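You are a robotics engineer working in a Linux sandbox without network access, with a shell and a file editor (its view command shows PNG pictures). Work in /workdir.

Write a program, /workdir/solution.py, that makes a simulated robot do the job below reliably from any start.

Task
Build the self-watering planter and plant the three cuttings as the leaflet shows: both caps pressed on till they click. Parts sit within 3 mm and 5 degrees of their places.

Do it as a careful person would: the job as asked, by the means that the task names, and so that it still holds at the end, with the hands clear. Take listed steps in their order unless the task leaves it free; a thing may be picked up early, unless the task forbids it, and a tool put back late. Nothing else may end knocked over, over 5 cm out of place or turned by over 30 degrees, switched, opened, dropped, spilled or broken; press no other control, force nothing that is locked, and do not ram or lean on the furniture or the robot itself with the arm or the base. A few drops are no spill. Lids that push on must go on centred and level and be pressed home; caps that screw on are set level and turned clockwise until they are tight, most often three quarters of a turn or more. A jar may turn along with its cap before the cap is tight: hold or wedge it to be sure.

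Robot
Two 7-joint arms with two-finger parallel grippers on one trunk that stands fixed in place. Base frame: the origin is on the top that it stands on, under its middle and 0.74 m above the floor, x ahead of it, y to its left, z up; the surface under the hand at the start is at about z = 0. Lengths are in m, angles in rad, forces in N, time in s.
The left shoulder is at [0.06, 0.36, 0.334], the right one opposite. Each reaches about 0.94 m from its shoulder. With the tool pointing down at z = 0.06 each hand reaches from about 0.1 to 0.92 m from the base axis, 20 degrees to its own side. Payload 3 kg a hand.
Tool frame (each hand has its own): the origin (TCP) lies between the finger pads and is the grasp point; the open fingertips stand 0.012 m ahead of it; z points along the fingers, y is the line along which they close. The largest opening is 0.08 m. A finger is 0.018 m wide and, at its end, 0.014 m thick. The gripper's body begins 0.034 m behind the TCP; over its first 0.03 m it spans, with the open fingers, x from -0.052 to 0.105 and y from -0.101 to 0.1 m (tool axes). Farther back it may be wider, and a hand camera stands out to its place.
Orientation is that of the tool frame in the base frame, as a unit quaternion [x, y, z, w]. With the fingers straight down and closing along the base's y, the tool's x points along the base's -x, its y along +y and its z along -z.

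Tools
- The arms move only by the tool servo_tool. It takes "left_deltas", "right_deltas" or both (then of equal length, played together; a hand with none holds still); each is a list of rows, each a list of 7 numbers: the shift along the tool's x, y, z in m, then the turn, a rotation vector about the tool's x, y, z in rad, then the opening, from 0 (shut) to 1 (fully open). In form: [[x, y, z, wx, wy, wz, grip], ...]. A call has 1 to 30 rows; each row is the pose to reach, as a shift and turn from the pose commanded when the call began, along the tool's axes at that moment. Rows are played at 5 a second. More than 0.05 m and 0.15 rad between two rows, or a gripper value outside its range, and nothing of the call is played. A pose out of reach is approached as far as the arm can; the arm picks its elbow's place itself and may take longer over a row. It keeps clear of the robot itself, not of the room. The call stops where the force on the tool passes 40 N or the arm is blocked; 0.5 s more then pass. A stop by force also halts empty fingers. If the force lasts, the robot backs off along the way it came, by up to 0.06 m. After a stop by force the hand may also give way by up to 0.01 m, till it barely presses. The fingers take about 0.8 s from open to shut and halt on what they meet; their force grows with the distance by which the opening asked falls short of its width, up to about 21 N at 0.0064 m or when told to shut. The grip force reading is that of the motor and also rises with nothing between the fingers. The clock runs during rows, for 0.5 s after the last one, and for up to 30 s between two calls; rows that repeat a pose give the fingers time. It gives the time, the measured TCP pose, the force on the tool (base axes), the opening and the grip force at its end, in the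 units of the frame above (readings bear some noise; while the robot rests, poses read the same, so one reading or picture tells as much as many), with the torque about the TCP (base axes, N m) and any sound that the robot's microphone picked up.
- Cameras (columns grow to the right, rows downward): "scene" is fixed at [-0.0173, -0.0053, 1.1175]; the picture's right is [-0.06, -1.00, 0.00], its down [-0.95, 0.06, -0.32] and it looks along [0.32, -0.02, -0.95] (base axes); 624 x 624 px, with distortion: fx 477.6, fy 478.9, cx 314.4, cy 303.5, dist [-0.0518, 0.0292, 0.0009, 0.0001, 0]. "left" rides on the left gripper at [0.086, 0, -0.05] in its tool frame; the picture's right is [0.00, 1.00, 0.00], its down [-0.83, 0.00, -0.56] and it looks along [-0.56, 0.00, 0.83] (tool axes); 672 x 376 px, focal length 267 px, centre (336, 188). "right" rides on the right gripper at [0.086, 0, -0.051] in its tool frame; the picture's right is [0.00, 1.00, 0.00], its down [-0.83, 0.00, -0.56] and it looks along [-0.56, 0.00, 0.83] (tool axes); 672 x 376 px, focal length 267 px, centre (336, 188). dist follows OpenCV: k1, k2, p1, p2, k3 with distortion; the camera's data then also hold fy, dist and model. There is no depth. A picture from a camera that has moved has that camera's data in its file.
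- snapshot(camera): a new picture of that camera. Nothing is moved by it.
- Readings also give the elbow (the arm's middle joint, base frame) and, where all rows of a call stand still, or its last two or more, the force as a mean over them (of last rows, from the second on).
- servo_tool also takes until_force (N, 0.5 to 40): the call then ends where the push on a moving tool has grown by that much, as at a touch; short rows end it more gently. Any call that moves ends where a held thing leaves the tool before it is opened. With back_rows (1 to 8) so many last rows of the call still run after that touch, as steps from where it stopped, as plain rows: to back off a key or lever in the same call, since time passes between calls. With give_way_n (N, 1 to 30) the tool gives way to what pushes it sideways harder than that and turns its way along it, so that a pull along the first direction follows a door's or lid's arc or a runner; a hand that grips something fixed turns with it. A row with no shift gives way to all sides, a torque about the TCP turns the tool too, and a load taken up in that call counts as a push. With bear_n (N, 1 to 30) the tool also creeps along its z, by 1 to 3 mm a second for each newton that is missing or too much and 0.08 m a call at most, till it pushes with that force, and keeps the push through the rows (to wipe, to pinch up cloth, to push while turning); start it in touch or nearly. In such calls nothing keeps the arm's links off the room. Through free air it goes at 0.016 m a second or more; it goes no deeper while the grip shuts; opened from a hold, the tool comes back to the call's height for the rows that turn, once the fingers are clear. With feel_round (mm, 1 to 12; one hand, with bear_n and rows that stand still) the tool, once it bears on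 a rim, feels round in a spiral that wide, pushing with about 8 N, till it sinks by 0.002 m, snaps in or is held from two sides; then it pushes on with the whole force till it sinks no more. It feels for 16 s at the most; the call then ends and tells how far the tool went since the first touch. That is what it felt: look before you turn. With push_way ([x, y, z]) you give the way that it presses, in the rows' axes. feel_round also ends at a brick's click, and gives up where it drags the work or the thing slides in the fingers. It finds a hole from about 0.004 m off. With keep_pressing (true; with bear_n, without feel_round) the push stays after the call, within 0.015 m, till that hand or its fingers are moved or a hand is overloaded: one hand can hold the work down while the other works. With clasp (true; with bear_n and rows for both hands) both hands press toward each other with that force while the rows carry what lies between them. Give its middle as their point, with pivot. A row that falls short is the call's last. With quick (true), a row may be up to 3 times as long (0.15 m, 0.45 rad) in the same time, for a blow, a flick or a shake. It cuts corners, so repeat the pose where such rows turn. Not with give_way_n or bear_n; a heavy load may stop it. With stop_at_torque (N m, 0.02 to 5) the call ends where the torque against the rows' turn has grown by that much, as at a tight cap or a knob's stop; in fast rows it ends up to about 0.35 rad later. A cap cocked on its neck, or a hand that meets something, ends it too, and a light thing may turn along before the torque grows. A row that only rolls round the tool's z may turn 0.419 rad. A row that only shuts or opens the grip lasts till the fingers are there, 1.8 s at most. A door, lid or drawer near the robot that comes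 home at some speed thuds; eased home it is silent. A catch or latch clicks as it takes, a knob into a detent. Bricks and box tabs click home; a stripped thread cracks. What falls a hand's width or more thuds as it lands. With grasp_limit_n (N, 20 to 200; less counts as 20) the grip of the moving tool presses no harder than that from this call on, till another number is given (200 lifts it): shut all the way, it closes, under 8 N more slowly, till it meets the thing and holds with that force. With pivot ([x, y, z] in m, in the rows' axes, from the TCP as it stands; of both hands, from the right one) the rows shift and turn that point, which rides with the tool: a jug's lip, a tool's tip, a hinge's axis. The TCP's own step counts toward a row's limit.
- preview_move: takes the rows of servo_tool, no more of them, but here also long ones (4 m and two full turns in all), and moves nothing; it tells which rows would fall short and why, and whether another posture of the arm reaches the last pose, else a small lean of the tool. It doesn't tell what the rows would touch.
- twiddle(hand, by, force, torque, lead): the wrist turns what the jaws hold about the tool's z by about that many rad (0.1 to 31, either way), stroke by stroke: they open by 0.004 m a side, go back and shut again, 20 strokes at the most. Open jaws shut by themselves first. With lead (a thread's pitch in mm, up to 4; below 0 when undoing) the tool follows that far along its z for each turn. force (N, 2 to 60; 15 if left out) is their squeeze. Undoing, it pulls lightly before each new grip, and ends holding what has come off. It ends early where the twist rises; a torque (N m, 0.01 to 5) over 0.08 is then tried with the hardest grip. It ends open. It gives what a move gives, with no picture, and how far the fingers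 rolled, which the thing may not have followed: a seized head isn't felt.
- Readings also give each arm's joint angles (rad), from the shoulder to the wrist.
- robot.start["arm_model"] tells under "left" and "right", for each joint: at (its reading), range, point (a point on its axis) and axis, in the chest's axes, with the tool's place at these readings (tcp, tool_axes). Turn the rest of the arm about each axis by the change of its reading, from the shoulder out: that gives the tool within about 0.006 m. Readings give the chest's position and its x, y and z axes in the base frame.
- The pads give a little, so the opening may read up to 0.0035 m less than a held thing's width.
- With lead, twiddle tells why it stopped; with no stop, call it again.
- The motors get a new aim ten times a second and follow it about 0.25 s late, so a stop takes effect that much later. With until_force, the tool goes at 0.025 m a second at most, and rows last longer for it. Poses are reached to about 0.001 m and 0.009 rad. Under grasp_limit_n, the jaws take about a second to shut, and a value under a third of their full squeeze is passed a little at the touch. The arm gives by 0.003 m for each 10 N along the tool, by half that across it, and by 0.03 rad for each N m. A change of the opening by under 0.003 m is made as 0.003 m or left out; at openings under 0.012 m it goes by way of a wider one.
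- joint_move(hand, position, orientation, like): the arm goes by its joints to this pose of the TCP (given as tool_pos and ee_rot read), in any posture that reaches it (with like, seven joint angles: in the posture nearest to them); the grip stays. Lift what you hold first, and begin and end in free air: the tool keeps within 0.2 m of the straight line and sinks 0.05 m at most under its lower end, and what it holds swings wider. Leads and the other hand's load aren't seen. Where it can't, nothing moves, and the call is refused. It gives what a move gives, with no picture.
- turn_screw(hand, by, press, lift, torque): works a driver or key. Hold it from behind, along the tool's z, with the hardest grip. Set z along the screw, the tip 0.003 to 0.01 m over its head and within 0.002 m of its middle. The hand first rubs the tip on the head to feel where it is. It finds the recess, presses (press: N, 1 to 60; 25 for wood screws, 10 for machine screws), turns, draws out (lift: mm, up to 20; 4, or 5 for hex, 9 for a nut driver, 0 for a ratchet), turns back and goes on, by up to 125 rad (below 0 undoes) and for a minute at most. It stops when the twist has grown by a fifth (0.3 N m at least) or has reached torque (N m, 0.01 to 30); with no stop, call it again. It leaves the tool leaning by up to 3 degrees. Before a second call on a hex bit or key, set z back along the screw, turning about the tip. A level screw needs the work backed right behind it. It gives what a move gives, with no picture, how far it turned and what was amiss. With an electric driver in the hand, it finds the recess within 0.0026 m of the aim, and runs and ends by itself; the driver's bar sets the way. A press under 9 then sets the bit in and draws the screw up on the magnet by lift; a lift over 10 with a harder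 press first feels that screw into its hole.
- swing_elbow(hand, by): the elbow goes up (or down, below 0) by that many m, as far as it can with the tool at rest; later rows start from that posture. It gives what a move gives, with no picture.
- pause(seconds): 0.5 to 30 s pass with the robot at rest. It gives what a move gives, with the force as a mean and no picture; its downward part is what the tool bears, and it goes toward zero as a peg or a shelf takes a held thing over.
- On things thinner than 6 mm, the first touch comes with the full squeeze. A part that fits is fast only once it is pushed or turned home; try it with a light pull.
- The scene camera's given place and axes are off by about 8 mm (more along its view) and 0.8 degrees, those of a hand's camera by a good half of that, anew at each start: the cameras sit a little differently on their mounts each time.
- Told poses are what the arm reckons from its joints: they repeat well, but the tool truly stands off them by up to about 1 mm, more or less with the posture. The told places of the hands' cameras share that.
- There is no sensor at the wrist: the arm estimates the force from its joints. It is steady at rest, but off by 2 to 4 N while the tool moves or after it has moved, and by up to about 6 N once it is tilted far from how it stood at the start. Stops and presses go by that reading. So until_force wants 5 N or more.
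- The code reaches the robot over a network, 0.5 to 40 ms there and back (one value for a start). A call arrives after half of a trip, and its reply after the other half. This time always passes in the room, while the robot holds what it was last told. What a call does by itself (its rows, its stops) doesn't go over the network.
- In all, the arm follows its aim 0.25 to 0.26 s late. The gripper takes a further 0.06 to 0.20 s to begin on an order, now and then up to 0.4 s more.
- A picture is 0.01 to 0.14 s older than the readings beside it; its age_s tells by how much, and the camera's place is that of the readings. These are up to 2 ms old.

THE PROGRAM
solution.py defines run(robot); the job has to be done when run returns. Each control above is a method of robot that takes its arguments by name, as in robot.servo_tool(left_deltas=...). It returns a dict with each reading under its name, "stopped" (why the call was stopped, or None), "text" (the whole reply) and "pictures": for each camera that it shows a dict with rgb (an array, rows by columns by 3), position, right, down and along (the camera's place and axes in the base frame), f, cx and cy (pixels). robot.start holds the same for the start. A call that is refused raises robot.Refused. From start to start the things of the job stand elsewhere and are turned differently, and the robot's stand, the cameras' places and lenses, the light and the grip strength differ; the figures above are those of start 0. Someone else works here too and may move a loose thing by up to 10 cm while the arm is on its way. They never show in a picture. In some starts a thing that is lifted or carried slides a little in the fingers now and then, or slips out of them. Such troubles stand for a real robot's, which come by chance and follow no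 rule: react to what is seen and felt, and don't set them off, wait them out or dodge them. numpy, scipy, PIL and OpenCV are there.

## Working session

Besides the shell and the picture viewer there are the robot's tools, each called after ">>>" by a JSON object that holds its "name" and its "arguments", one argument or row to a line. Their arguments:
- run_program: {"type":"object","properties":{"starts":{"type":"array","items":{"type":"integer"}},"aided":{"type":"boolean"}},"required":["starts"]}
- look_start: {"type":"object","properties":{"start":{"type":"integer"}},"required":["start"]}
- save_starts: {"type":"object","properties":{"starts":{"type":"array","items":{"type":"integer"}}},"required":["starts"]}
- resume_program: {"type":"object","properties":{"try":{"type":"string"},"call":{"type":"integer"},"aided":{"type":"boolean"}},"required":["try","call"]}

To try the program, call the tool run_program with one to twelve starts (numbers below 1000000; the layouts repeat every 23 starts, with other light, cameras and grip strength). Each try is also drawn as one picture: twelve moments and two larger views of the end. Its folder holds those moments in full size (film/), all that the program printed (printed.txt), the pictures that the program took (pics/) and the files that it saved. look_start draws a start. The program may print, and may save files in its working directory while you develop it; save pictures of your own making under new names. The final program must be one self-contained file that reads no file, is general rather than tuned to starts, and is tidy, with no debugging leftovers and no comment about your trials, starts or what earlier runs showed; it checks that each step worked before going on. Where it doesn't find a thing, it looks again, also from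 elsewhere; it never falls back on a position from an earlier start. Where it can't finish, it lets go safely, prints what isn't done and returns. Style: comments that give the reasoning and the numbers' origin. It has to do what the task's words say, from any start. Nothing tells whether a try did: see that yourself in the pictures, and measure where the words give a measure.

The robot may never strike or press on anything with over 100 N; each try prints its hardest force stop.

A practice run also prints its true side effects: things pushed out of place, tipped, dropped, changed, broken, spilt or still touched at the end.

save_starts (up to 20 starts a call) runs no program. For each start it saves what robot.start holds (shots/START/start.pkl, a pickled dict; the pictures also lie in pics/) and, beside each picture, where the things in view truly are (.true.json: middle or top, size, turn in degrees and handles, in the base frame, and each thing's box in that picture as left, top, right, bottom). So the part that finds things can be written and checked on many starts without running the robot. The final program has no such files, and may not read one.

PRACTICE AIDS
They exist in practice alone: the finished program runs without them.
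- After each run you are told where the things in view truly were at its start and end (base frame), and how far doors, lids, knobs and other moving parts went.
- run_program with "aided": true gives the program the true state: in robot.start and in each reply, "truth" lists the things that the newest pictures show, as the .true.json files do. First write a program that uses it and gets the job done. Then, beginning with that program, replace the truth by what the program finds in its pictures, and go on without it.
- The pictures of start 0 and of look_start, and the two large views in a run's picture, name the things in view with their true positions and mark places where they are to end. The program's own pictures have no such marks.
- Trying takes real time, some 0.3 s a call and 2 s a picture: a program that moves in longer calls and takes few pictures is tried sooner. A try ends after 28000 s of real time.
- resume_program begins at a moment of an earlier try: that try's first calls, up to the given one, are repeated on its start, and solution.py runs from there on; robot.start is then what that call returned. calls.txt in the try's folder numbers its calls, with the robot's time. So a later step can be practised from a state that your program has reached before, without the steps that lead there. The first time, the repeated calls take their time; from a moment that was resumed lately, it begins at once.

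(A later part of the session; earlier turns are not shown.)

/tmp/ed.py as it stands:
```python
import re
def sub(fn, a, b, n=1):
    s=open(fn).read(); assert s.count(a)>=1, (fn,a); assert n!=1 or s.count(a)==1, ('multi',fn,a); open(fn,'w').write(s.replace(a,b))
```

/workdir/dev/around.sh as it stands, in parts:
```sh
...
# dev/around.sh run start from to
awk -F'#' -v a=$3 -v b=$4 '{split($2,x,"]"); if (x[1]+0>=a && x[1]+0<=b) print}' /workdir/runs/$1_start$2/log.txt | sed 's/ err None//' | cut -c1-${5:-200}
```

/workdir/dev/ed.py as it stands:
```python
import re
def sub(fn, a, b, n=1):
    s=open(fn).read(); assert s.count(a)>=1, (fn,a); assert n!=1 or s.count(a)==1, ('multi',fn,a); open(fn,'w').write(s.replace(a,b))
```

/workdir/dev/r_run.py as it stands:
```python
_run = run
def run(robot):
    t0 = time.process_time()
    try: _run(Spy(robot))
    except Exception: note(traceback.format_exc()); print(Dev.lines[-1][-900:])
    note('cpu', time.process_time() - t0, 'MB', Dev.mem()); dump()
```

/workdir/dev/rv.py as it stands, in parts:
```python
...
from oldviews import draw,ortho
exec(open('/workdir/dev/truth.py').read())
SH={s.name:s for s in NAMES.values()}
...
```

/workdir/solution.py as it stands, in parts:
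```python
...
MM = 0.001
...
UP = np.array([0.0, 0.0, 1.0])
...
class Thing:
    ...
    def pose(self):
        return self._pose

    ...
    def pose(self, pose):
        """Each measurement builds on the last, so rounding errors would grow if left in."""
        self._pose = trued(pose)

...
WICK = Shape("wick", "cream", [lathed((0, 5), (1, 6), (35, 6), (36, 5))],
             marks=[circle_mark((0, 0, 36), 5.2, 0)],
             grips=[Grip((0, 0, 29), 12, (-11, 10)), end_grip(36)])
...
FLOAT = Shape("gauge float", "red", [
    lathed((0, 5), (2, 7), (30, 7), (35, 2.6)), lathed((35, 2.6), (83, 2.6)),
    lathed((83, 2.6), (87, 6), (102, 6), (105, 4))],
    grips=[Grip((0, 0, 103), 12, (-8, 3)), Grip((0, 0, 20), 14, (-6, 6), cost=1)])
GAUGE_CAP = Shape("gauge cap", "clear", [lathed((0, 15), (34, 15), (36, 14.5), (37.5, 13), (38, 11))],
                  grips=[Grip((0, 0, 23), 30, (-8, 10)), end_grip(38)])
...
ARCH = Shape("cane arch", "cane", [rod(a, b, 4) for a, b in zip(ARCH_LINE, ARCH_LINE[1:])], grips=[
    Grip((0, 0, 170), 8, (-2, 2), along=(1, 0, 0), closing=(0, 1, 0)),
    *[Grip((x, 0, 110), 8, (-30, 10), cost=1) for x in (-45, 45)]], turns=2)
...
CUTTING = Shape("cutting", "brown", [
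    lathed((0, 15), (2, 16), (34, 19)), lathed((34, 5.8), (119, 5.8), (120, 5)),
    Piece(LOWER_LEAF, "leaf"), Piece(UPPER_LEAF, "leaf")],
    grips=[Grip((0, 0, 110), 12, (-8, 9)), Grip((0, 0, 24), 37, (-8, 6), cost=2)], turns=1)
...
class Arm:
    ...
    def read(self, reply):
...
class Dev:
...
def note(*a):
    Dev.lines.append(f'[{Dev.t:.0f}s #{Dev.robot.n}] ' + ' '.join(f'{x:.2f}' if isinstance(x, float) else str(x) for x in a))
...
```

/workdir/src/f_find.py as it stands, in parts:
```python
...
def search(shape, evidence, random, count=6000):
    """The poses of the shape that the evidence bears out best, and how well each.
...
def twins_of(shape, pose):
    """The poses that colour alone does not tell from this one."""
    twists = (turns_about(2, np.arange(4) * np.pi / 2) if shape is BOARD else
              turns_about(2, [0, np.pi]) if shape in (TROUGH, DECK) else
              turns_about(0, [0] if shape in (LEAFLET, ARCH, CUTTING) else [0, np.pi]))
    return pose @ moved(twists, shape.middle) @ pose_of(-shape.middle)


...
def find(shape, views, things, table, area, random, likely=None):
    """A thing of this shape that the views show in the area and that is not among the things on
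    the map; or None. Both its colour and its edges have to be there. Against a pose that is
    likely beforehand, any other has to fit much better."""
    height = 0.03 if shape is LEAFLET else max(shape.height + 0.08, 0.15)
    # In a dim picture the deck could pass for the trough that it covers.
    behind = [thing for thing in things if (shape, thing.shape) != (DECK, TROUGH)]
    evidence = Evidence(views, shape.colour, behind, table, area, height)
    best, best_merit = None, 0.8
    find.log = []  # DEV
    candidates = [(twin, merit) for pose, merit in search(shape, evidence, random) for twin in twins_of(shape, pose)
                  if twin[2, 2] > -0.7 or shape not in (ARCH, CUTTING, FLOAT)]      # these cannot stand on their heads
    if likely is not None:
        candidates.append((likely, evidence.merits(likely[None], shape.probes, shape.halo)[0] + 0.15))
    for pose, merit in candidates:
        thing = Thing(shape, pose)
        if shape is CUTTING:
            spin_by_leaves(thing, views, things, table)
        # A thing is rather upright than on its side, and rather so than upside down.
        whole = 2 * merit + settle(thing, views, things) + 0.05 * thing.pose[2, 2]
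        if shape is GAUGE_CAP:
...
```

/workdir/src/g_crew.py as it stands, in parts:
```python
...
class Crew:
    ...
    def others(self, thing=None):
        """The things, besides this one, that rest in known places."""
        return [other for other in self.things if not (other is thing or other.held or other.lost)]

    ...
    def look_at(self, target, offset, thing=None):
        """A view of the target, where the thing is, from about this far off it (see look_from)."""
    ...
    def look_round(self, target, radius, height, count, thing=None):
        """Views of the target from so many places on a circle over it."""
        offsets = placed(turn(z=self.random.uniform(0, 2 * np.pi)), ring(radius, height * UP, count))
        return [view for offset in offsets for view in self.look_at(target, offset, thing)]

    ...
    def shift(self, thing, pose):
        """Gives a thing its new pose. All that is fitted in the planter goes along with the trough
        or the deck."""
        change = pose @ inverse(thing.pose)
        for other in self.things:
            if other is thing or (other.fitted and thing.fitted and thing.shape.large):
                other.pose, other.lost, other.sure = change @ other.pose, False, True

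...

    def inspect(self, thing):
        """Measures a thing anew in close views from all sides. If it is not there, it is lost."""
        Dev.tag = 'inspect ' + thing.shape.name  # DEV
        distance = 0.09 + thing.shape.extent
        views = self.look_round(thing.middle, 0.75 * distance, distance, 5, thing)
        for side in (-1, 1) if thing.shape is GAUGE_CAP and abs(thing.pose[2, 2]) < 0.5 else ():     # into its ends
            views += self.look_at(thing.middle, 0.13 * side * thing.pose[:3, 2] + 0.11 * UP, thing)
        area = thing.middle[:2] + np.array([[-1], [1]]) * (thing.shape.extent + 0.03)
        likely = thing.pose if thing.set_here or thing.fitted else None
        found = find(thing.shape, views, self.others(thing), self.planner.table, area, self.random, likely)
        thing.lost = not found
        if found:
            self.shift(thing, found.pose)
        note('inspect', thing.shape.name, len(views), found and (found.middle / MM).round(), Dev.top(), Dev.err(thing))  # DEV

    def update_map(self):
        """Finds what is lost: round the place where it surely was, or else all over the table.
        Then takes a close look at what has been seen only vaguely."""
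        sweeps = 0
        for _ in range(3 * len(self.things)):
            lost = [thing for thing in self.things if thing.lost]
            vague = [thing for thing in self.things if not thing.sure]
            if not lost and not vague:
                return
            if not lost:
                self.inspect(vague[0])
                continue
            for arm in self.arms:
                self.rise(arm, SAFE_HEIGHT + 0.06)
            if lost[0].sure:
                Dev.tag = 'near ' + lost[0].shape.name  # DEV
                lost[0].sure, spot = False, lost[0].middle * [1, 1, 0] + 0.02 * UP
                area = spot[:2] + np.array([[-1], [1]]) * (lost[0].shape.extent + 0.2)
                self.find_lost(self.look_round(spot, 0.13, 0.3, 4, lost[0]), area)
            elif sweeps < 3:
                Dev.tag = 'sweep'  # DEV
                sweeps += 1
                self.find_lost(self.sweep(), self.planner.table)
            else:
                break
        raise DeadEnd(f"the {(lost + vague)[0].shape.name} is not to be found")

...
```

```bash
cd /workdir && sed -n '/^class Shape/,$p' src/b_shapes.py
```

```text
class Shape:
    """A kind of thing. Its frame has z up and its origin under its middle as it stands.

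    grips lists the best first. turns counts the ways that it may be turned about z in its place;
    0 for any way. A thing that is not outlined is measured by its marks alone. solid picks the
    points (mm) of its surface by which it is looked for.
    """

    def __init__(self, name, colour, pieces, marks=(), grips=(), turns=0, outlined=True, solid=None):
        self.name, self.colour, self.pieces = name, colour, pieces
        self.marks = [np.concatenate(column) for column in zip(*marks)]
        self.grips, self.turns = grips, turns
        self.body = [piece for piece in pieces if piece.colour != "leaf"]
        self.outlined = pieces if outlined else []
        self.corners = np.vstack([piece.corners for piece in self.body])
        self.skin = np.vstack([piece.skin for piece in pieces])
        self.height = self.corners[:, 2].max()
        self.radius = np.linalg.norm(self.corners[:, :2], axis=1).max()
        self.width = np.ptp(self.corners[:, :2], axis=0).min()
        self.middle = np.array([0, 0, self.height / 2])
        # A part stands safely on the table if it is at least a sixth as wide as it is tall.
        self.stands = bool(grips and self.width > self.height / 6)
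        self.extent = np.linalg.norm(self.skin - self.middle, axis=1).max()
        self.large = self.extent > 0.15
        # Probes lie a little inside it, where pictures from any side show its colour. The halo
        # lies a little outside, where they should not.
        skin = np.vstack([piece.skin for piece in self.body])
        outward = np.vstack([piece.faces[piece.heights(piece.skin).argmax(1), :3] for piece in self.body])
        some = np.random.default_rng(0).permutation(np.flatnonzero(solid(skin / MM) if solid else skin[:, 2] > -1))
        count = int(np.clip(2000 * self.extent, 60, 200))
        self.probes = (skin - 0.0015 * outward)[some[:count]]
        if self.large:      # from above, all pictures show its colour over it and under it too
            some = some[np.abs(outward[some, 2]) < 0.9]
        halo, hull = (skin + 0.006 * outward)[some[:8 * count]], ConvexHull(self.corners).equations
        self.halo = halo[(halo @ hull[:, :3].T + hull[:, 3]).max(1) > 0.004][:count]

    @cached_property
    def sparse_skin(self):
        """Points of its skin, each as far as may be from those before: the first few will do for it."""
        chosen, apart = [], np.linalg.norm(self.skin - self.middle, axis=1)
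        for _ in range(250):
            chosen.append(self.skin[apart.argmax()])
            apart = np.minimum(apart, np.linalg.norm(self.skin - chosen[-1], axis=1))
        return np.array(chosen)


PICK_LIFT = 0.045       # straight up out of the board's deepest hole (25 mm), with room to spare


class Thing:
    def __init__(self, shape, pose):
        self.shape, self.pose = shape, pose
        self.held = False
        self.fitted = False     # sits in its place in the planter
        self.lift = PICK_LIFT   # how far straight up it has to be lifted from where it is
        self.lost = False       # it is not where its pose says
        self.sure = True        # its pose is, or was till it was lost, good enough to plan a grip
        self.set_here = False   # the robot itself has set it where it is
        self.clicked = False    # a cap that was heard to snap on
        self.presses = 0        # how often a cap was pressed in vain since it was set on
        self.early_moves = 3    # how often it may still be moved before its turn

    @property
    def pose(self):
        return self._pose

    @pose.setter
    def pose(self, pose):
        """Each measurement builds on the last, so rounding errors would grow if left in."""
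        self._pose = trued(pose)

    @property
    def middle(self):
        return placed(self.pose, self.shape.middle)

    @property
    def bottom(self):
        return placed(self.pose, self.shape.corners)[:, 2].min()

    @property
    def standing(self):
        return bool(tilt_of(self.pose) < 0.3)

    def set_down(self, spot, upright):
        """Its pose when set down on the spot, by the least turn: upright, or else on its side."""
        tilt = tilt_of(self.pose)
        wanted = 0 if upright else tilt if abs(tilt - np.pi / 2) < 0.3 else np.pi / 2
        hinge = unit(np.cross(UP, self.pose[:3, 2]) + [1e-6, 0, 0])
        pose = turn(*hinge * (wanted - tilt)) @ moved(self.pose, -self.middle)
        return moved(pose, spot - placed(pose, self.shape.corners)[:, 2].min() * UP)


# Places in the frame of the trough or the deck (mm): x runs toward the end with the gauge.
POT_PLACES = [(-115, -8), (-25, -8), (65, -8)]
GAUGE_PLACE = (140, -28)
FILLER_PLACE = (140, 28)
ARCH_PLACES = [(-105, 46), (35, 46)]
ARCH_SOCKETS = [(x + leg, y) for x, y in ARCH_PLACES for leg in (-45, 45)]

TROUGH = Shape("trough", "grey", [
    block((-175, 175), (-57, 57), (0, 5)),
    block((-180, 180), (-62.5, -57), (0, 60)), block((-180, 180), (57, 62.5), (0, 60)),
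    block((-180, -174.5), (-57, 57), (0, 60)), block((174.5, 180), (-57, 57), (0, 60)),
    *[lathed((0, 11), (20, 11), at=place) for place in POT_PLACES]], marks=[
    *[circle_mark((*place, 20), 11.2, 1) for place in POT_PLACES],
    *[circle_mark((*place, 20), 6.4, -1) for place in POT_PLACES],
    circle_mark((*GAUGE_PLACE, 18), 17.2, 1), circle_mark((*GAUGE_PLACE, 18), 11.6, -1)], outlined=False)

DECK_TOP = 12       # over the lower edge of the lip that drops into the trough
DECK = Shape("deck", "white", [
    block((-180, 180), (-62.5, 62.5), (8, DECK_TOP)), block((-173, 173), (-56, 56), (0, 8)),
    block((16, 24), (-33, 17), (DECK_TOP, 36)),
    lathed((DECK_TOP, 10.5), (25, 10.5), at=FILLER_PLACE),
    *[lathed((DECK_TOP, 8), (32, 8), at=place) for place in ARCH_SOCKETS]], marks=[
    *[line_mark((-176, side * 62.5, DECK_TOP), (176, side * 62.5, DECK_TOP), (0, side, 0), 60)
      for side in (-1, 1)],
    *[line_mark((side * 180, -59, DECK_TOP), (side * 180, 59, DECK_TOP), (side, 0, 0), 24)
      for side in (-1, 1)],
    *[circle_mark((*place, DECK_TOP), 24, -1) for place in POT_PLACES],
    circle_mark((*GAUGE_PLACE, DECK_TOP), 11.5, -1), circle_mark((*FILLER_PLACE, 25), 6.5, -1),
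    *[circle_mark((*place, 32), 4.3, -1) for place in ARCH_SOCKETS]],
    grips=[Grip((20, -3, 27), 8, (-2, 6), closing=(1, 0, 0))], turns=1, outlined=False,
    solid=lambda points: cdist(points[:, :2], [*POT_PLACES, GAUGE_PLACE]).min(1) > 27)

WICK = Shape("wick", "cream", [lathed((0, 5), (1, 6), (35, 6), (36, 5))],
             marks=[circle_mark((0, 0, 36), 5.2, 0)],
             grips=[Grip((0, 0, 29), 12, (-11, 10)), end_grip(36)])
FILLER_CAP = Shape("filler cap", "blue", [lathed((0, 16), (18, 16), (19.4, 15.4), (20, 14))],
                   grips=[Grip((0, 0, 14), 32, (-4, 7)), end_grip(20)])
POT = Shape("pot", "clay", [lathed((0, 20), (26, 23.5)), lathed((26, 28), (40, 28))],
            marks=[circle_mark((0, 0, 40), 24.5, -1)],
            grips=[Grip((0, 0, 38), 56, (-5, 5))])
# The tube is held just under its collar, where the pads lie on it over their whole height.
TUBE = Shape("gauge tube", "green", [lathed((0, 10), (1, 11), (95, 11)), lathed((82, 14), (86, 14))],
             marks=[circle_mark((0, 0, 95), 8, -1)],
             grips=[Grip((0, 0, 70), 22, (-20, 1), passing=28), Grip((0, 0, 86), 28, (-2, 3), cost=0.7),
                    Grip((0, 0, 35), 22, (-28, 12), cost=1.5)])
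FLOAT = Shape("gauge float", "red", [
    lathed((0, 5), (2, 7), (30, 7), (35, 2.6)), lathed((35, 2.6), (83, 2.6)),
    lathed((83, 2.6), (87, 6), (102, 6), (105, 4))],
    grips=[Grip((0, 0, 103), 12, (-8, 3)), Grip((0, 0, 20), 14, (-6, 6), cost=1)])
GAUGE_CAP = Shape("gauge cap", "clear", [lathed((0, 15), (34, 15), (36, 14.5), (37.5, 13), (38, 11))],
                  grips=[Grip((0, 0, 23), 30, (-8, 10)), end_grip(38)])
ARCH_LINE = [(-45, 0, 0), *[(-45 * np.cos(a), 0, 126 + 45 * np.sin(a))
                            for a in np.linspace(0, np.pi, 11)], (45, 0, 0)]
ARCH = Shape("cane arch", "cane", [rod(a, b, 4) for a, b in zip(ARCH_LINE, ARCH_LINE[1:])], grips=[
    Grip((0, 0, 170), 8, (-2, 2), along=(1, 0, 0), closing=(0, 1, 0)),
    *[Grip((x, 0, 110), 8, (-30, 10), cost=1) for x in (-45, 45)]], turns=2)
# Points round the edge of each leaf, from its stalk, and two on its midrib.
LOWER_LEAF = [
    (7.3, 2.9, 46.7), (7.9, -5.5, 47.4), (11.1, -11.1, 52.7), (16.4, -11.2, 57.9),
    (20.7, -9.8, 62.4), (25.4, -6.4, 65.4), (31.3, -1.7, 68.7), (37.9, 4.1, 72.1),
    (31.4, 9, 68.7), (24.2, 14.5, 64.9), (20.6, 16.3, 61.9), (15, 18, 56.9),
    (10.7, 17.3, 52.6), (8.3, 12.3, 48), (17.4, 3.4, 55.1), (26.7, 3.6, 62.6)]
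UPPER_LEAF = [
    (-6.2, -5.2, 60.9), (-9.2, 5.5, 63), (-11.9, 9.1, 67.9), (-15.5, 8.7, 73.7),
    (-20.7, 5.5, 78.3), (-24.5, 0.9, 82), (-29.4, -5.2, 85.3), (-34.7, -12.1, 88.1),
    (-28.6, -15.1, 84.3), (-21.7, -18.4, 79.8), (-17.5, -19.4, 77.1), (-11.8, -20.8, 70.9),
    (-6.7, -18, 65.3), (-5.3, -14.2, 61.8), (-16, -6.9, 70.4), (-25, -8.9, 78.3)]
CUTTING = Shape("cutting", "brown", [
    lathed((0, 15), (2, 16), (34, 19)), lathed((34, 5.8), (119, 5.8), (120, 5)),
    Piece(LOWER_LEAF, "leaf"), Piece(UPPER_LEAF, "leaf")],
    grips=[Grip((0, 0, 110), 12, (-8, 9)), Grip((0, 0, 24), 37, (-8, 6), cost=2)], turns=1)

# The board has recesses for wicks, float, tube and cuttings, and four sockets that go as deep.
BOARD_TOP, RECESS_FLOOR = 20, 5
RECESSES = [(-90, -95, 6.5), (-45, -95, 6.5), (0, -95, 6.5), (45, -95, 7.5), (95, -95, 11.5),
            (-85, -10, 17.7), (0, -10, 17.7), (85, -10, 17.7)]
BOARD = Shape("parts board", "wood", [
    block((-125, 125), (-115, 115), (0, BOARD_TOP)),
    *[lathed((BOARD_TOP, 7.5), (30, 7.5), at=(x, 85)) for x in (-107.5, -17.5, 17.5, 107.5)]],
    marks=[circle_mark((x, y, BOARD_TOP), radius, -1) for x, y, radius in RECESSES])
LEAFLET = Shape("leaflet", "print", [Piece([[x, y, z] for x in (-210, 210) for y, z in (
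    (-96, 0), (96, 0), (54, 265), (60, 262))])], solid=lambda points: (points[:, 1] < 40) & (points[:, 2] < 5))
```

```bash
cd /workdir && cat > /tmp/e3.py <<'E'
import sys; sys.path.insert(0,'/workdir/dev')
from ed import sub
F='/workdir/src/g_crew.py'
s=open(F).read()
a=s.index('    def inspect(self');b=s.index('    def update_map')
s=s[:a]+'''    def inspect(self, thing):
        """Measures a thing anew in close views from all sides. If it is not there, it is lost. The
        views are aimed by its old pose, so where that proves far off, they are taken once more."""
        Dev.tag = 'inspect ' + thing.shape.name  # DEV
        distance = 0.09 + thing.shape.extent
        likely = thing.pose if thing.set_here or thing.fitted else None
        for _ in range(2):
            middle, axis = thing.middle, thing.pose[:3, 2]
            views = self.look_round(middle, 0.75 * distance, distance, 5, thing)
            for side in (-1, 1) if thing.shape is GAUGE_CAP and abs(axis[2]) < 0.5 else ():     # into its ends
                views += self.look_at(middle, 0.13 * side * axis + 0.11 * UP, thing)
            area = middle[:2] + np.array([[-1], [1]]) * (thing.shape.extent + 0.03)
            found = find(thing.shape, views, self.others(thing), self.planner.table, area, self.random, likely)
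            note('inspect', thing.shape.name, len(views), found and (found.middle / MM).round(), Dev.top(), Dev.err(thing))  # DEV
            thing.lost = not found
            if found:
                self.shift(thing, found.pose)
            if np.linalg.norm(thing.middle - middle) < 0.02 and abs(thing.pose[:3, 2] @ axis) > 0.8:
                break

'''+s[b:]
open(F,'w').write(s)
sub('/workdir/src/f_find.py','''    candidates = [(twin, merit) for pose, merit in search(shape, evidence, random) for twin in twins_of(shape, pose)
                  if twin[2, 2] > -0.7 or shape not in (ARCH, CUTTING, FLOAT)]      # these cannot stand on their heads
''','''    # A wick's ends are alike; the other three cannot stand on their heads.
    candidates = [(twin, merit) for pose, merit in search(shape, evidence, random) for twin in twins_of(shape, pose)
                  if twin[2, 2] > -0.7 or shape not in (WICK, ARCH, CUTTING, FLOAT)]
''')
E
./py /tmp/e3.py && ./build dev/r_run.py && ./py -c "import ast;ast.parse(open('/workdir/solution.py').read())"
```

```text
2620 solution.py
```

>>> {"name": "run_program", "arguments": {
  "starts": [230,231,232,233,234,235,236,237]
}}

```text
start 230: the program ran to its end; ended at 1220 s after 806 calls; force stops 0; side effects: none; picture: runs/038_start230/film.png
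truly, at the start (base frame, m): planter deck middle [0.385, 0.39, 0.018], turned 0.0 degrees; wick middle [0.535, -0.271, 0.018], turned -102.0 degrees; inner pot middle [0.413, 0.265, 0.02], turned 162.0 degrees; pothos cutting middle [0.297, -0.449, 0.06], turned -25.0 degrees; wick middle [0.136, 0.099, 0.018], turned 10.0 degrees; inner pot middle [0.461, 0.163, 0.02], turned -11.0 degrees; pothos cutting middle [0.11, -0.223, 0.06], turned 83.0 degrees; wick middle [0.504, -0.218, 0.018], turned -107.0 degrees; inner pot middle [0.426, -0.023, 0.02], turned 39.0 degrees; pothos cutting middle [0.581, -0.32, 0.06], turned -90.0 degrees; gauge tube middle [0.5, -0.167, 0.048], turned 111.0 degrees; gauge float middle [0.235, -0.29, 0.058], turned -90.0 degrees; cane arch middle [0.415, -0.182, 0.092], turned -90.0 degrees; cane arch middle [0.415, -0.307, 0.092], turned -90.0 degrees; filler cap middle [0.102, 0.176, 0.01], turned -109.0 degrees; gauge cap middle [0.396, 0.52, 0.015], turned 97.0 degrees
truly, at the end (base frame, m): planter deck middle [0.295, 0.101, 0.071], turned -90.0 degrees; inner pot middle [0.287, 0.216, 0.06], turned 88.0 degrees; pothos cutting middle [0.286, 0.035, 0.104], turned -90.0 degrees; inner pot middle [0.287, 0.126, 0.06], turned -146.0 degrees; pothos cutting middle [0.286, 0.215, 0.104], turned -91.0 degrees; inner pot middle [0.286, 0.036, 0.06], turned 156.0 degrees; pothos cutting middle [0.285, 0.125, 0.104], turned -90.0 degrees; gauge tube middle [0.266, -0.039, 0.056], turned -49.0 degrees; gauge float middle [0.266, -0.039, 0.065], turned 45.0 degrees; cane arch middle [0.341, 0.206, 0.152], turned -90.0 degrees; cane arch middle [0.344, 0.066, 0.153], turned -90.0 degrees; filler cap middle [0.323, -0.039, 0.077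], turned 22.0 degrees; gauge cap middle [0.266, -0.039, 0.114], turned -77.0 degrees
The planter is built and planted.

start 231: the program ran to its end; ended at 1538 s after 979 calls; force stops 0; side effects: none; picture: runs/038_start231/film.png
truly, at the start (base frame, m): planter deck middle [0.372, 0.606, 0.018], turned 75.0 degrees; inner pot middle [0.412, 0.361, 0.02], turned 152.0 degrees; pothos cutting middle [0.282, -0.336, 0.06], turned 37.0 degrees; wick middle [0.412, -0.324, 0.018], turned 98.0 degrees; inner pot middle [0.451, 0.249, 0.02], turned 153.0 degrees; pothos cutting middle [0.073, 0.104, 0.06], turned 121.0 degrees; wick middle [0.154, -0.206, 0.018], turned -5.0 degrees; inner pot middle [0.402, 0.158, 0.02], turned -93.0 degrees; pothos cutting middle [0.123, -0.037, 0.06], turned -175.0 degrees; gauge tube middle [0.522, -0.038, 0.048], turned -124.0 degrees; gauge float middle [0.235, -0.19, 0.058], turned -90.0 degrees; cane arch middle [0.415, -0.083, 0.092], turned -90.0 degrees; cane arch middle [0.415, -0.208, 0.092], turned -90.0 degrees; gauge cap middle [0.113, 0.641, 0.015], turned 63.0 degrees; leaflet middle [0.66, 0.148, 0.133], turned -90.0 degrees; parts board middle [0.33, -0.145, 0.015], turned -90.0 degrees
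truly, at the end (base frame, m): planter deck middle [0.296, 0.2, 0.071], turned -90.0 degrees; inner pot middle [0.289, 0.315, 0.06], turned 140.0 degrees; pothos cutting middle [0.287, 0.133, 0.104], turned -90.0 degrees; inner pot middle [0.288, 0.135, 0.06], turned 134.0 degrees; pothos cutting middle [0.287, 0.315, 0.104], turned -90.0 degrees; inner pot middle [0.288, 0.225, 0.06], turned -179.0 degrees; pothos cutting middle [0.288, 0.223, 0.104], turned -90.0 degrees; gauge tube middle [0.268, 0.06, 0.056], turned 138.0 degrees; gauge float middle [0.269, 0.06, 0.065], turned 101.0 degrees; cane arch middle [0.342, 0.305, 0.152], turned 90.0 degrees; cane arch middle [0.344, 0.165, 0.153], turned -90.0 degrees; filler cap middle [0.324, 0.06, 0.077], turned 98.0 degrees; gauge cap middle [0.268, 0.06, 0.114], turned -30.0 degrees
Trouble: a part slipped out of the right hand.
The planter is built and planted.

start 232: the program ran to its end; ended at 1275 s after 819 calls; force stops 0; side effects: none; picture: runs/038_start232/film.png
truly, at the start (base frame, m): planter deck middle [0.4, 0.496, 0.018], turned 0.0 degrees; wick middle [0.132, -0.057, 0.018], turned -101.0 degrees; inner pot middle [0.414, 0.262, 0.02], turned 30.0 degrees; pothos cutting middle [0.128, 0.163, 0.06], turned -4.0 degrees; wick middle [0.539, -0.087, 0.018], turned 0.0 degrees; inner pot middle [0.422, 0.38, 0.02], turned -178.0 degrees; pothos cutting middle [0.321, -0.146, 0.065], turned -5.0 degrees; wick middle [0.07, -0.228, 0.018], turned 77.0 degrees; inner pot middle [0.489, 0.081, 0.02], turned -166.0 degrees; pothos cutting middle [0.534, -0.259, 0.06], turned 145.0 degrees; gauge tube middle [0.098, 0.042, 0.048], turned 172.0 degrees; gauge float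 middle [0.235, -0.19, 0.058], turned -90.0 degrees; cane arch middle [0.415, -0.083, 0.092], turned -90.0 degrees; cane arch middle [0.415, -0.208, 0.092], turned -90.0 degrees; filler cap middle [0.339, 0.637, 0.01], turned -70.0 degrees; gauge cap middle [0.191, 0.631, 0.015], turned 144.0 degrees
truly, at the end (base frame, m): planter deck middle [0.295, 0.201, 0.071], turned -90.0 degrees; wick middle [0.287, 0.315, 0.026], turned -121.0 degrees; inner pot middle [0.288, 0.315, 0.06], turned 34.0 degrees; pothos cutting middle [0.286, 0.224, 0.104], turned -90.0 degrees; inner pot middle [0.288, 0.225, 0.06], turned 63.0 degrees; pothos cutting middle [0.286, 0.314, 0.104], turned -91.0 degrees; inner pot middle [0.287, 0.135, 0.06], turned -118.0 degrees; pothos cutting middle [0.287, 0.134, 0.104], turned -90.0 degrees; gauge tube middle [0.267, 0.061, 0.056], turned 167.0 degrees; gauge float middle [0.267, 0.062, 0.065], turned 137.0 degrees; cane arch middle [0.341, 0.305, 0.152], turned 90.0 degrees; cane arch middle [0.341, 0.166, 0.152], turned -90.0 degrees; filler cap middle [0.323, 0.061, 0.077], turned -117.0 degrees; gauge cap middle [0.267, 0.061, 0.114], turned -11.0 degrees
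The planter is built and planted.

start 233: the program ran to its end; ended at 1358 s after 867 calls; force stops 0; side effects: none; picture: runs/038_start233/film.png
truly, at the start (base frame, m): planter deck middle [0.37, 0.185, 0.018], turned -2.0 degrees; wick middle [0.459, -0.273, 0.018], turned 166.0 degrees; inner pot middle [0.167, 0.059, 0.02], turned -14.0 degrees; pothos cutting middle [0.196, -0.54, 0.06], turned -3.0 degrees; wick middle [0.432, -0.141, 0.018], turned 103.0 degrees; inner pot middle [0.443, -0.043, 0.02], turned 143.0 degrees; pothos cutting middle [0.445, -0.642, 0.06], turned 14.0 degrees; wick middle [0.157, -0.269, 0.018], turned -14.0 degrees; inner pot middle [0.113, -0.129, 0.02], turned -88.0 degrees; pothos cutting middle [0.509, -0.451, 0.06], turned -9.0 degrees; gauge tube middle [0.201, -0.135, 0.048], turned -95.0 degrees; gauge float middle [0.235, -0.49, 0.058], turned -90.0 degrees; cane arch middle [0.415, -0.382, 0.092], turned -90.0 degrees; cane arch middle [0.415, -0.507, 0.092], turned -90.0 degrees; leaflet middle [0.639, -0.195, 0.133], turned -92.0 degrees; parts board middle [0.33, -0.445, 0.015], turned -90.0 degrees
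truly, at the end (base frame, m): planter deck middle [0.296, -0.099, 0.071], turned -90.0 degrees; inner pot middle [0.289, 0.016, 0.06], turned 37.0 degrees; pothos cutting middle [0.287, -0.076, 0.104], turned -89.0 degrees; inner pot middle [0.288, -0.073, 0.06], turned 41.0 degrees; pothos cutting middle [0.288, -0.166, 0.104], turned -89.0 degrees; inner pot middle [0.287, -0.163, 0.06], turned -125.0 degrees; pothos cutting middle [0.288, 0.016, 0.104], turned -89.0 degrees; gauge tube middle [0.268, -0.239, 0.056], turned 135.0 degrees; cane arch middle [0.342, 0.006, 0.152], turned 90.0 degrees; cane arch middle [0.342, -0.134, 0.152], turned -90.0 degrees; filler cap middle [0.324, -0.239, 0.077], turned 176.0 degrees; gauge cap middle [0.268, -0.239, 0.114], turned -38.0 degrees
The planter is built and planted.

start 234: the program ran to its end; ended at 1423 s after 888 calls; force stops 0; side effects: none; picture: runs/038_start234/film.png
truly, at the start (base frame, m): planter deck middle [0.329, 0.459, 0.018], turned -178.0 degrees; wick middle [0.518, -0.034, 0.018], turned 6.0 degrees; inner pot middle [0.427, 0.172, 0.02], turned -59.0 degrees; pothos cutting middle [0.529, -0.255, 0.06], turned -166.0 degrees; wick middle [0.506, -0.09, 0.018], turned -116.0 degrees; inner pot middle [0.412, 0.322, 0.02], turned -114.0 degrees; pothos cutting middle [0.117, 0.09, 0.06], turned 156.0 degrees; wick middle [0.112, -0.235, 0.018], turned 138.0 degrees; inner pot middle [0.441, -0.002, 0.02], turned 10.0 degrees; pothos cutting middle [0.48, -0.334, 0.06], turned 173.0 degrees; gauge tube middle [0.119, -0.109, 0.048], turned -178.0 degrees; gauge float middle [0.235, -0.29, 0.058], turned -90.0 degrees; cane arch middle [0.415, -0.182, 0.092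], turned -90.0 degrees; cane arch middle [0.415, -0.307, 0.092], turned -90.0 degrees; filler cap middle [0.096, 0.238, 0.01], turned 150.0 degrees; gauge cap middle [0.358, 0.584, 0.015], turned 128.0 degrees
truly, at the end (base frame, m): planter deck middle [0.295, 0.1, 0.071], turned -90.0 degrees; inner pot middle [0.286, 0.214, 0.06], turned -92.0 degrees; pothos cutting middle [0.286, 0.124, 0.104], turned -90.0 degrees; inner pot middle [0.286, 0.034, 0.06], turned 170.0 degrees; pothos cutting middle [0.286, 0.212, 0.104], turned -90.0 degrees; inner pot middle [0.286, 0.124, 0.06], turned -60.0 degrees; pothos cutting middle [0.285, 0.032, 0.104], turned -90.0 degrees; gauge tube middle [0.268, -0.04, 0.056], turned 62.0 degrees; cane arch middle [0.341, 0.205, 0.152], turned -90.0 degrees; cane arch middle [0.341, 0.065, 0.152], turned -90.0 degrees; filler cap middle [0.323, -0.04, 0.077], turned 121.0 degrees; gauge cap middle [0.268, -0.04, 0.114], turned 2.0 degrees
The planter is built and planted.

start 235: the program ran to its end; ended at 1245 s after 808 calls; force stops 0; side effects: none; picture: runs/038_start235/film.png
truly, at the start (base frame, m): planter deck middle [0.395, 0.382, 0.018], turned -1.0 degrees; wick middle [0.395, 0.017, 0.018], turned 106.0 degrees; inner pot middle [0.282, 0.521, 0.02], turned 61.0 degrees; pothos cutting middle [0.497, -0.102, 0.06], turned -60.0 degrees; wick middle [0.181, 0.147, 0.018], turned -123.0 degrees; inner pot middle [0.115, 0.176, 0.02], turned -54.0 degrees; pothos cutting middle [0.358, -0.42, 0.06], turned -168.0 degrees; wick middle [0.094, -0.215, 0.018], turned -93.0 degrees; inner pot middle [0.486, -0.004, 0.02], turned 147.0 degrees; pothos cutting middle [0.526, -0.319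, 0.06], turned -129.0 degrees; gauge tube middle [0.275, -0.382, 0.048], turned -100.0 degrees; gauge float middle [0.235, -0.29, 0.058], turned -90.0 degrees; cane arch middle [0.415, -0.182, 0.092], turned -90.0 degrees; cane arch middle [0.415, -0.307, 0.092], turned -90.0 degrees; filler cap middle [0.489, 0.53, 0.01], turned -30.0 degrees; gauge cap middle [0.435, 0.175, 0.015], turned -147.0 degrees
truly, at the end (base frame, m): planter deck middle [0.296, 0.099, 0.071], turned -90.0 degrees; inner pot middle [0.288, 0.034, 0.06], turned -44.0 degrees; pothos cutting middle [0.288, 0.213, 0.104], turned -90.0 degrees; inner pot middle [0.288, 0.213, 0.06], turned 165.0 degrees; pothos cutting middle [0.287, 0.033, 0.104], turned -90.0 degrees; inner pot middle [0.287, 0.124, 0.06], turned 116.0 degrees; pothos cutting middle [0.288, 0.122, 0.104], turned -90.0 degrees; gauge tube middle [0.268, -0.041, 0.056], turned -7.0 degrees; gauge float middle [0.269, -0.04, 0.065], turned -24.0 degrees; cane arch middle [0.342, 0.204, 0.152], turned -90.0 degrees; cane arch middle [0.342, 0.065, 0.152], turned -90.0 degrees; filler cap middle [0.324, -0.041, 0.077], turned -112.0 degrees; gauge cap middle [0.268, -0.041, 0.114], turned -68.0 degrees
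The planter is built and planted.

start 236: the program ran to its end; ended at 1268 s after 796 calls; force stops 0; side effects: none; picture: runs/038_start236/film.png
truly, at the start (base frame, m): planter deck middle [0.322, 0.405, 0.018], turned -1.0 degrees; wick middle [0.462, -0.002, 0.018], turned -134.0 degrees; inner pot middle [0.167, 0.227, 0.02], turned 21.0 degrees; pothos cutting middle [0.171, 0.056, 0.06], turned 156.0 degrees; wick middle [0.127, -0.231, 0.018], turned -133.0 degrees; inner pot middle [0.435, 0.065, 0.02], turned 71.0 degrees; pothos cutting middle [0.18, -0.081, 0.06], turned -84.0 degrees; wick middle [0.227, -0.393, 0.018], turned 75.0 degrees; inner pot middle [0.419, 0.208, 0.02], turned 44.0 degrees; pothos cutting middle [0.548, -0.354, 0.06], turned 30.0 degrees; gauge tube middle [0.173, -0.411, 0.048], turned 65.0 degrees; gauge float middle [0.235, -0.29, 0.058], turned -90.0 degrees; cane arch middle [0.415, -0.182, 0.092], turned -90.0 degrees; cane arch middle [0.415, -0.307, 0.092], turned -90.0 degrees; filler cap middle [0.201, 0.548, 0.01], turned 28.0 degrees; gauge cap middle [0.325, 0.618, 0.015], turned -125.0 degrees
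truly, at the end (base frame, m): planter deck middle [0.295, 0.101, 0.071], turned -90.0 degrees; inner pot middle [0.286, 0.216, 0.06], turned -35.0 degrees; pothos cutting middle [0.285, 0.214, 0.104], turned -90.0 degrees; inner pot middle [0.287, 0.036, 0.06], turned 3.0 degrees; pothos cutting middle [0.287, 0.124, 0.104], turned -90.0 degrees; wick middle [0.287, 0.035, 0.026], turned 34.0 degrees; inner pot middle [0.287, 0.126, 0.06], turned -1.0 degrees; pothos cutting middle [0.286, 0.033, 0.104], turned -90.0 degrees; gauge tube middle [0.267, -0.04, 0.056], turned 15.0 degrees; gauge float middle [0.268, -0.04, 0.065], turned 84.0 degrees; cane arch middle [0.344, 0.206, 0.153], turned -90.0 degrees; cane arch middle [0.341, 0.066, 0.152], turned -90.0 degrees; filler cap middle [0.323, -0.039, 0.077], turned -172.0 degrees; gauge cap middle [0.267, -0.04, 0.114], turned -63.0 degrees
The planter is built and planted.

start 237: the program ran to its end; ended at 1659 s after 1041 calls; force stops 0; side effects: none; picture: runs/038_start237/film.png
truly, at the start (base frame, m): planter deck middle [0.379, 0.4, 0.018], turned 4.0 degrees; wick middle [0.167, 0.147, 0.018], turned -63.0 degrees; inner pot middle [0.488, 0.137, 0.02], turned 20.0 degrees; pothos cutting middle [0.318, -0.153, 0.065], turned -22.0 degrees; wick middle [0.145, -0.268, 0.018], turned 121.0 degrees; inner pot middle [0.488, 0.011, 0.02], turned -14.0 degrees; pothos cutting middle [0.096, -0.147, 0.06], turned -2.0 degrees; wick middle [0.103, -0.094, 0.018], turned 95.0 degrees; inner pot middle [0.408, -0.015, 0.02], turned 176.0 degrees; pothos cutting middle [0.248, -0.376, 0.06], turned 114.0 degrees; gauge tube middle [0.504, -0.219, 0.048], turned 123.0 degrees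; gauge float middle [0.227, -0.279, 0.058], turned -92.0 degrees; cane arch middle [0.411, -0.178, 0.092], turned -92.0 degrees; cane arch middle [0.407, -0.303, 0.092], turned -92.0 degrees; filler cap middle [0.147, 0.1, 0.01], turned -101.0 degrees; gauge cap middle [0.421, 0.562, 0.015], turned -108.0 degrees
truly, at the end (base frame, m): planter deck middle [0.294, 0.099, 0.071], turned -90.0 degrees; inner pot middle [0.287, 0.214, 0.06], turned -56.0 degrees; pothos cutting middle [0.285, 0.214, 0.104], turned -91.0 degrees; wick middle [0.287, 0.035, 0.026], turned 60.0 degrees; inner pot middle [0.286, 0.033, 0.06], turned -45.0 degrees; pothos cutting middle [0.286, 0.032, 0.104], turned -90.0 degrees; inner pot middle [0.286, 0.123, 0.06], turned 92.0 degrees; pothos cutting middle [0.285, 0.122, 0.104], turned -89.0 degrees; gauge tube middle [0.267, -0.041, 0.056], turned -13.0 degrees; gauge float middle [0.267, -0.042, 0.065], turned 59.0 degrees; cane arch middle [0.34, 0.204, 0.152], turned -90.0 degrees; cane arch middle [0.34, 0.064, 0.152], turned -90.0 degrees; filler cap middle [0.322, -0.041, 0.077], turned 105.0 degrees; gauge cap middle [0.267, -0.041, 0.114], turned -35.0 degrees
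Trouble: something is not where it was.
The planter is built and planted.
```

```bash
cd /workdir && for s in 230 231 236; do echo == $s; sed -n '/PLAN cane arch/,$p' runs/038_start$s/log.txt | grep -v "arrived\|view cost\|posture\|measure\|hold" | awk '/PLAN cane/{p=1} /PLAN cutting/{p=0} p||/sits cane/' | sed 's/ err None//' | cut -c1-150; done
```

```text
== 230
[886s #589] PLAN cane arch right [ 413.8 -181.5   92.5] g 0 p7y90 p7y90 0.09 True
[903s #601]   width 7.40
[922s #616]   fed True [ 0.1  0.3 -0.4] [-0.2 -0.2  0. ]
[928s #620]   sits cane arch 0.85 300 0.6023644 [-0.1  0.3  0.1] 1.64
[928s #620]   TRUE None 2.41
[928s #620]   centre 2.41
[938s #625]   refed [ 0.9 -0.6 -0.2] [-0.8 -0.2 -0.3]
[944s #629]   sits cane arch 0.96 247 0.6540841 [-0.2  0.1 -0.4] 1.50
[944s #629]   TRUE None 2.54
[944s #629]   centre 2.54
[954s #634]   refed [-0.2  0.5 -0.4] [-0.7 -0.4 -0.9]
[960s #638]   sits cane arch 0.95 260 0.706537 [-0.1  0.1 -0.3] 0.40
[960s #638]   TRUE None 0.58
[961s #639] PLAN cane arch right [ 414.1 -307.1   92.5] g 0 p9y90 p9y90 0.04 True
[980s #651]   width 7.00
[998s #665]   fed True [ 0.6 -0.4 -0.2] [ 0.2  0.  -1.3]
[1003s #669]   sits cane arch 0.90 302 0.67182183 [ 0.8 -0.3 -0.3] 0.63
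[1003s #669]   TRUE None 0.59
[1214s #804]   sits cane arch 0.84 1131 0.82123053 [0.2 0.7 0.1] 0.70
[1214s #804]   sits cane arch 0.83 1020 0.8350476 [ 0.2 -0.1  0. ] 1.80
== 231
[1085s #691] PLAN cane arch left [415.9 -84.2  92.5] g 0 p38y90 p38y-90 0.43 True
[1106s #704]   width 7.10
[1128s #720]   fed True [ 0.6 -0.   3.3] [-1.3 -0.1  1.5]
[1145s #721]   felt [0.5 1.2 2.6] [-1.1 -3.3  8.2]
[1152s #725]   sits cane arch 0.92 199 0.6173415 [ 0.6  1.1 -0.1] 2.93
[1152s #725]   TRUE None 3.88
[1152s #725]   centre 3.88
[1162s #730]   refed [-1.   1.2 -3. ] [-0.3  2.7  2.3]
[1168s #734]   sits cane arch 0.50 284 0.79686713 [-0.4  0.   0.1] 2.03
[1168s #734]   TRUE None 0.67
[1170s #735] PLAN cane arch right [ 415.6 -208.6   92.5] g 0 p2y90 p2y90 0.05 True
[1190s #748]   width 6.80
[1204s #761]   fed True [ 0.8 -0.7 20.3] [ 0.6 -0.7  2. ]
[1210s #762]   felt [ 0.4 -2.3  0.3] [-0.6  0.3  2. ]
[1216s #766]   sits cane arch 0.91 324 0.63255864 [-1.6 -2.  -0.8] 0.66
[1216s #766]   TRUE None 1.68
[1531s #977]   sits cane arch 0.93 883 0.6870906 [-1.3  1.1 -0.8] 0.67
[1531s #977]   sits cane arch 0.84 1061 0.7790072 [-0.5 -0.3 -0.2] 1.67
== 236
[935s #589] PLAN cane arch right [ 414.5 -182.7   92.5] g 0 p5y90 p5y90 0.04 True
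[953s #601]   width 6.90
[973s #616]   fed True [ 0.8  0.3 -0.7] [-1.   0.8  3.4]
[980s #620]   sits cane arch 0.97 320 0.67544067 [0.2 0.6 0. ] 0.65
[980s #620]   TRUE None 0.33
[981s #621] PLAN cane arch right [ 414.3 -307.1   92.5] g 0 p4y90 p4y90 0.07 True
[1000s #633]   width 6.90
[1016s #647]   fed True [-0.3 -0.1 19.1] [ 0.3  0.4 -0.6]
[1034s #648]   felt [ 1.4  1.4 -2.4] [-1.2 -5.5  9. ]
[1041s #652]   sits cane arch 0.92 290 0.63843393 [ 0.2  1.3 -1.3] 0.32
[1041s #652]   TRUE None 1.11
[1261s #794]   sits cane arch 0.83 897 0.68887913 [-0.5 -0.  -0.5] 2.11
[1261s #794]   sits cane arch 0.83 1129 0.8400911 [ 0.3  0.8 -0.8] 0.50
```

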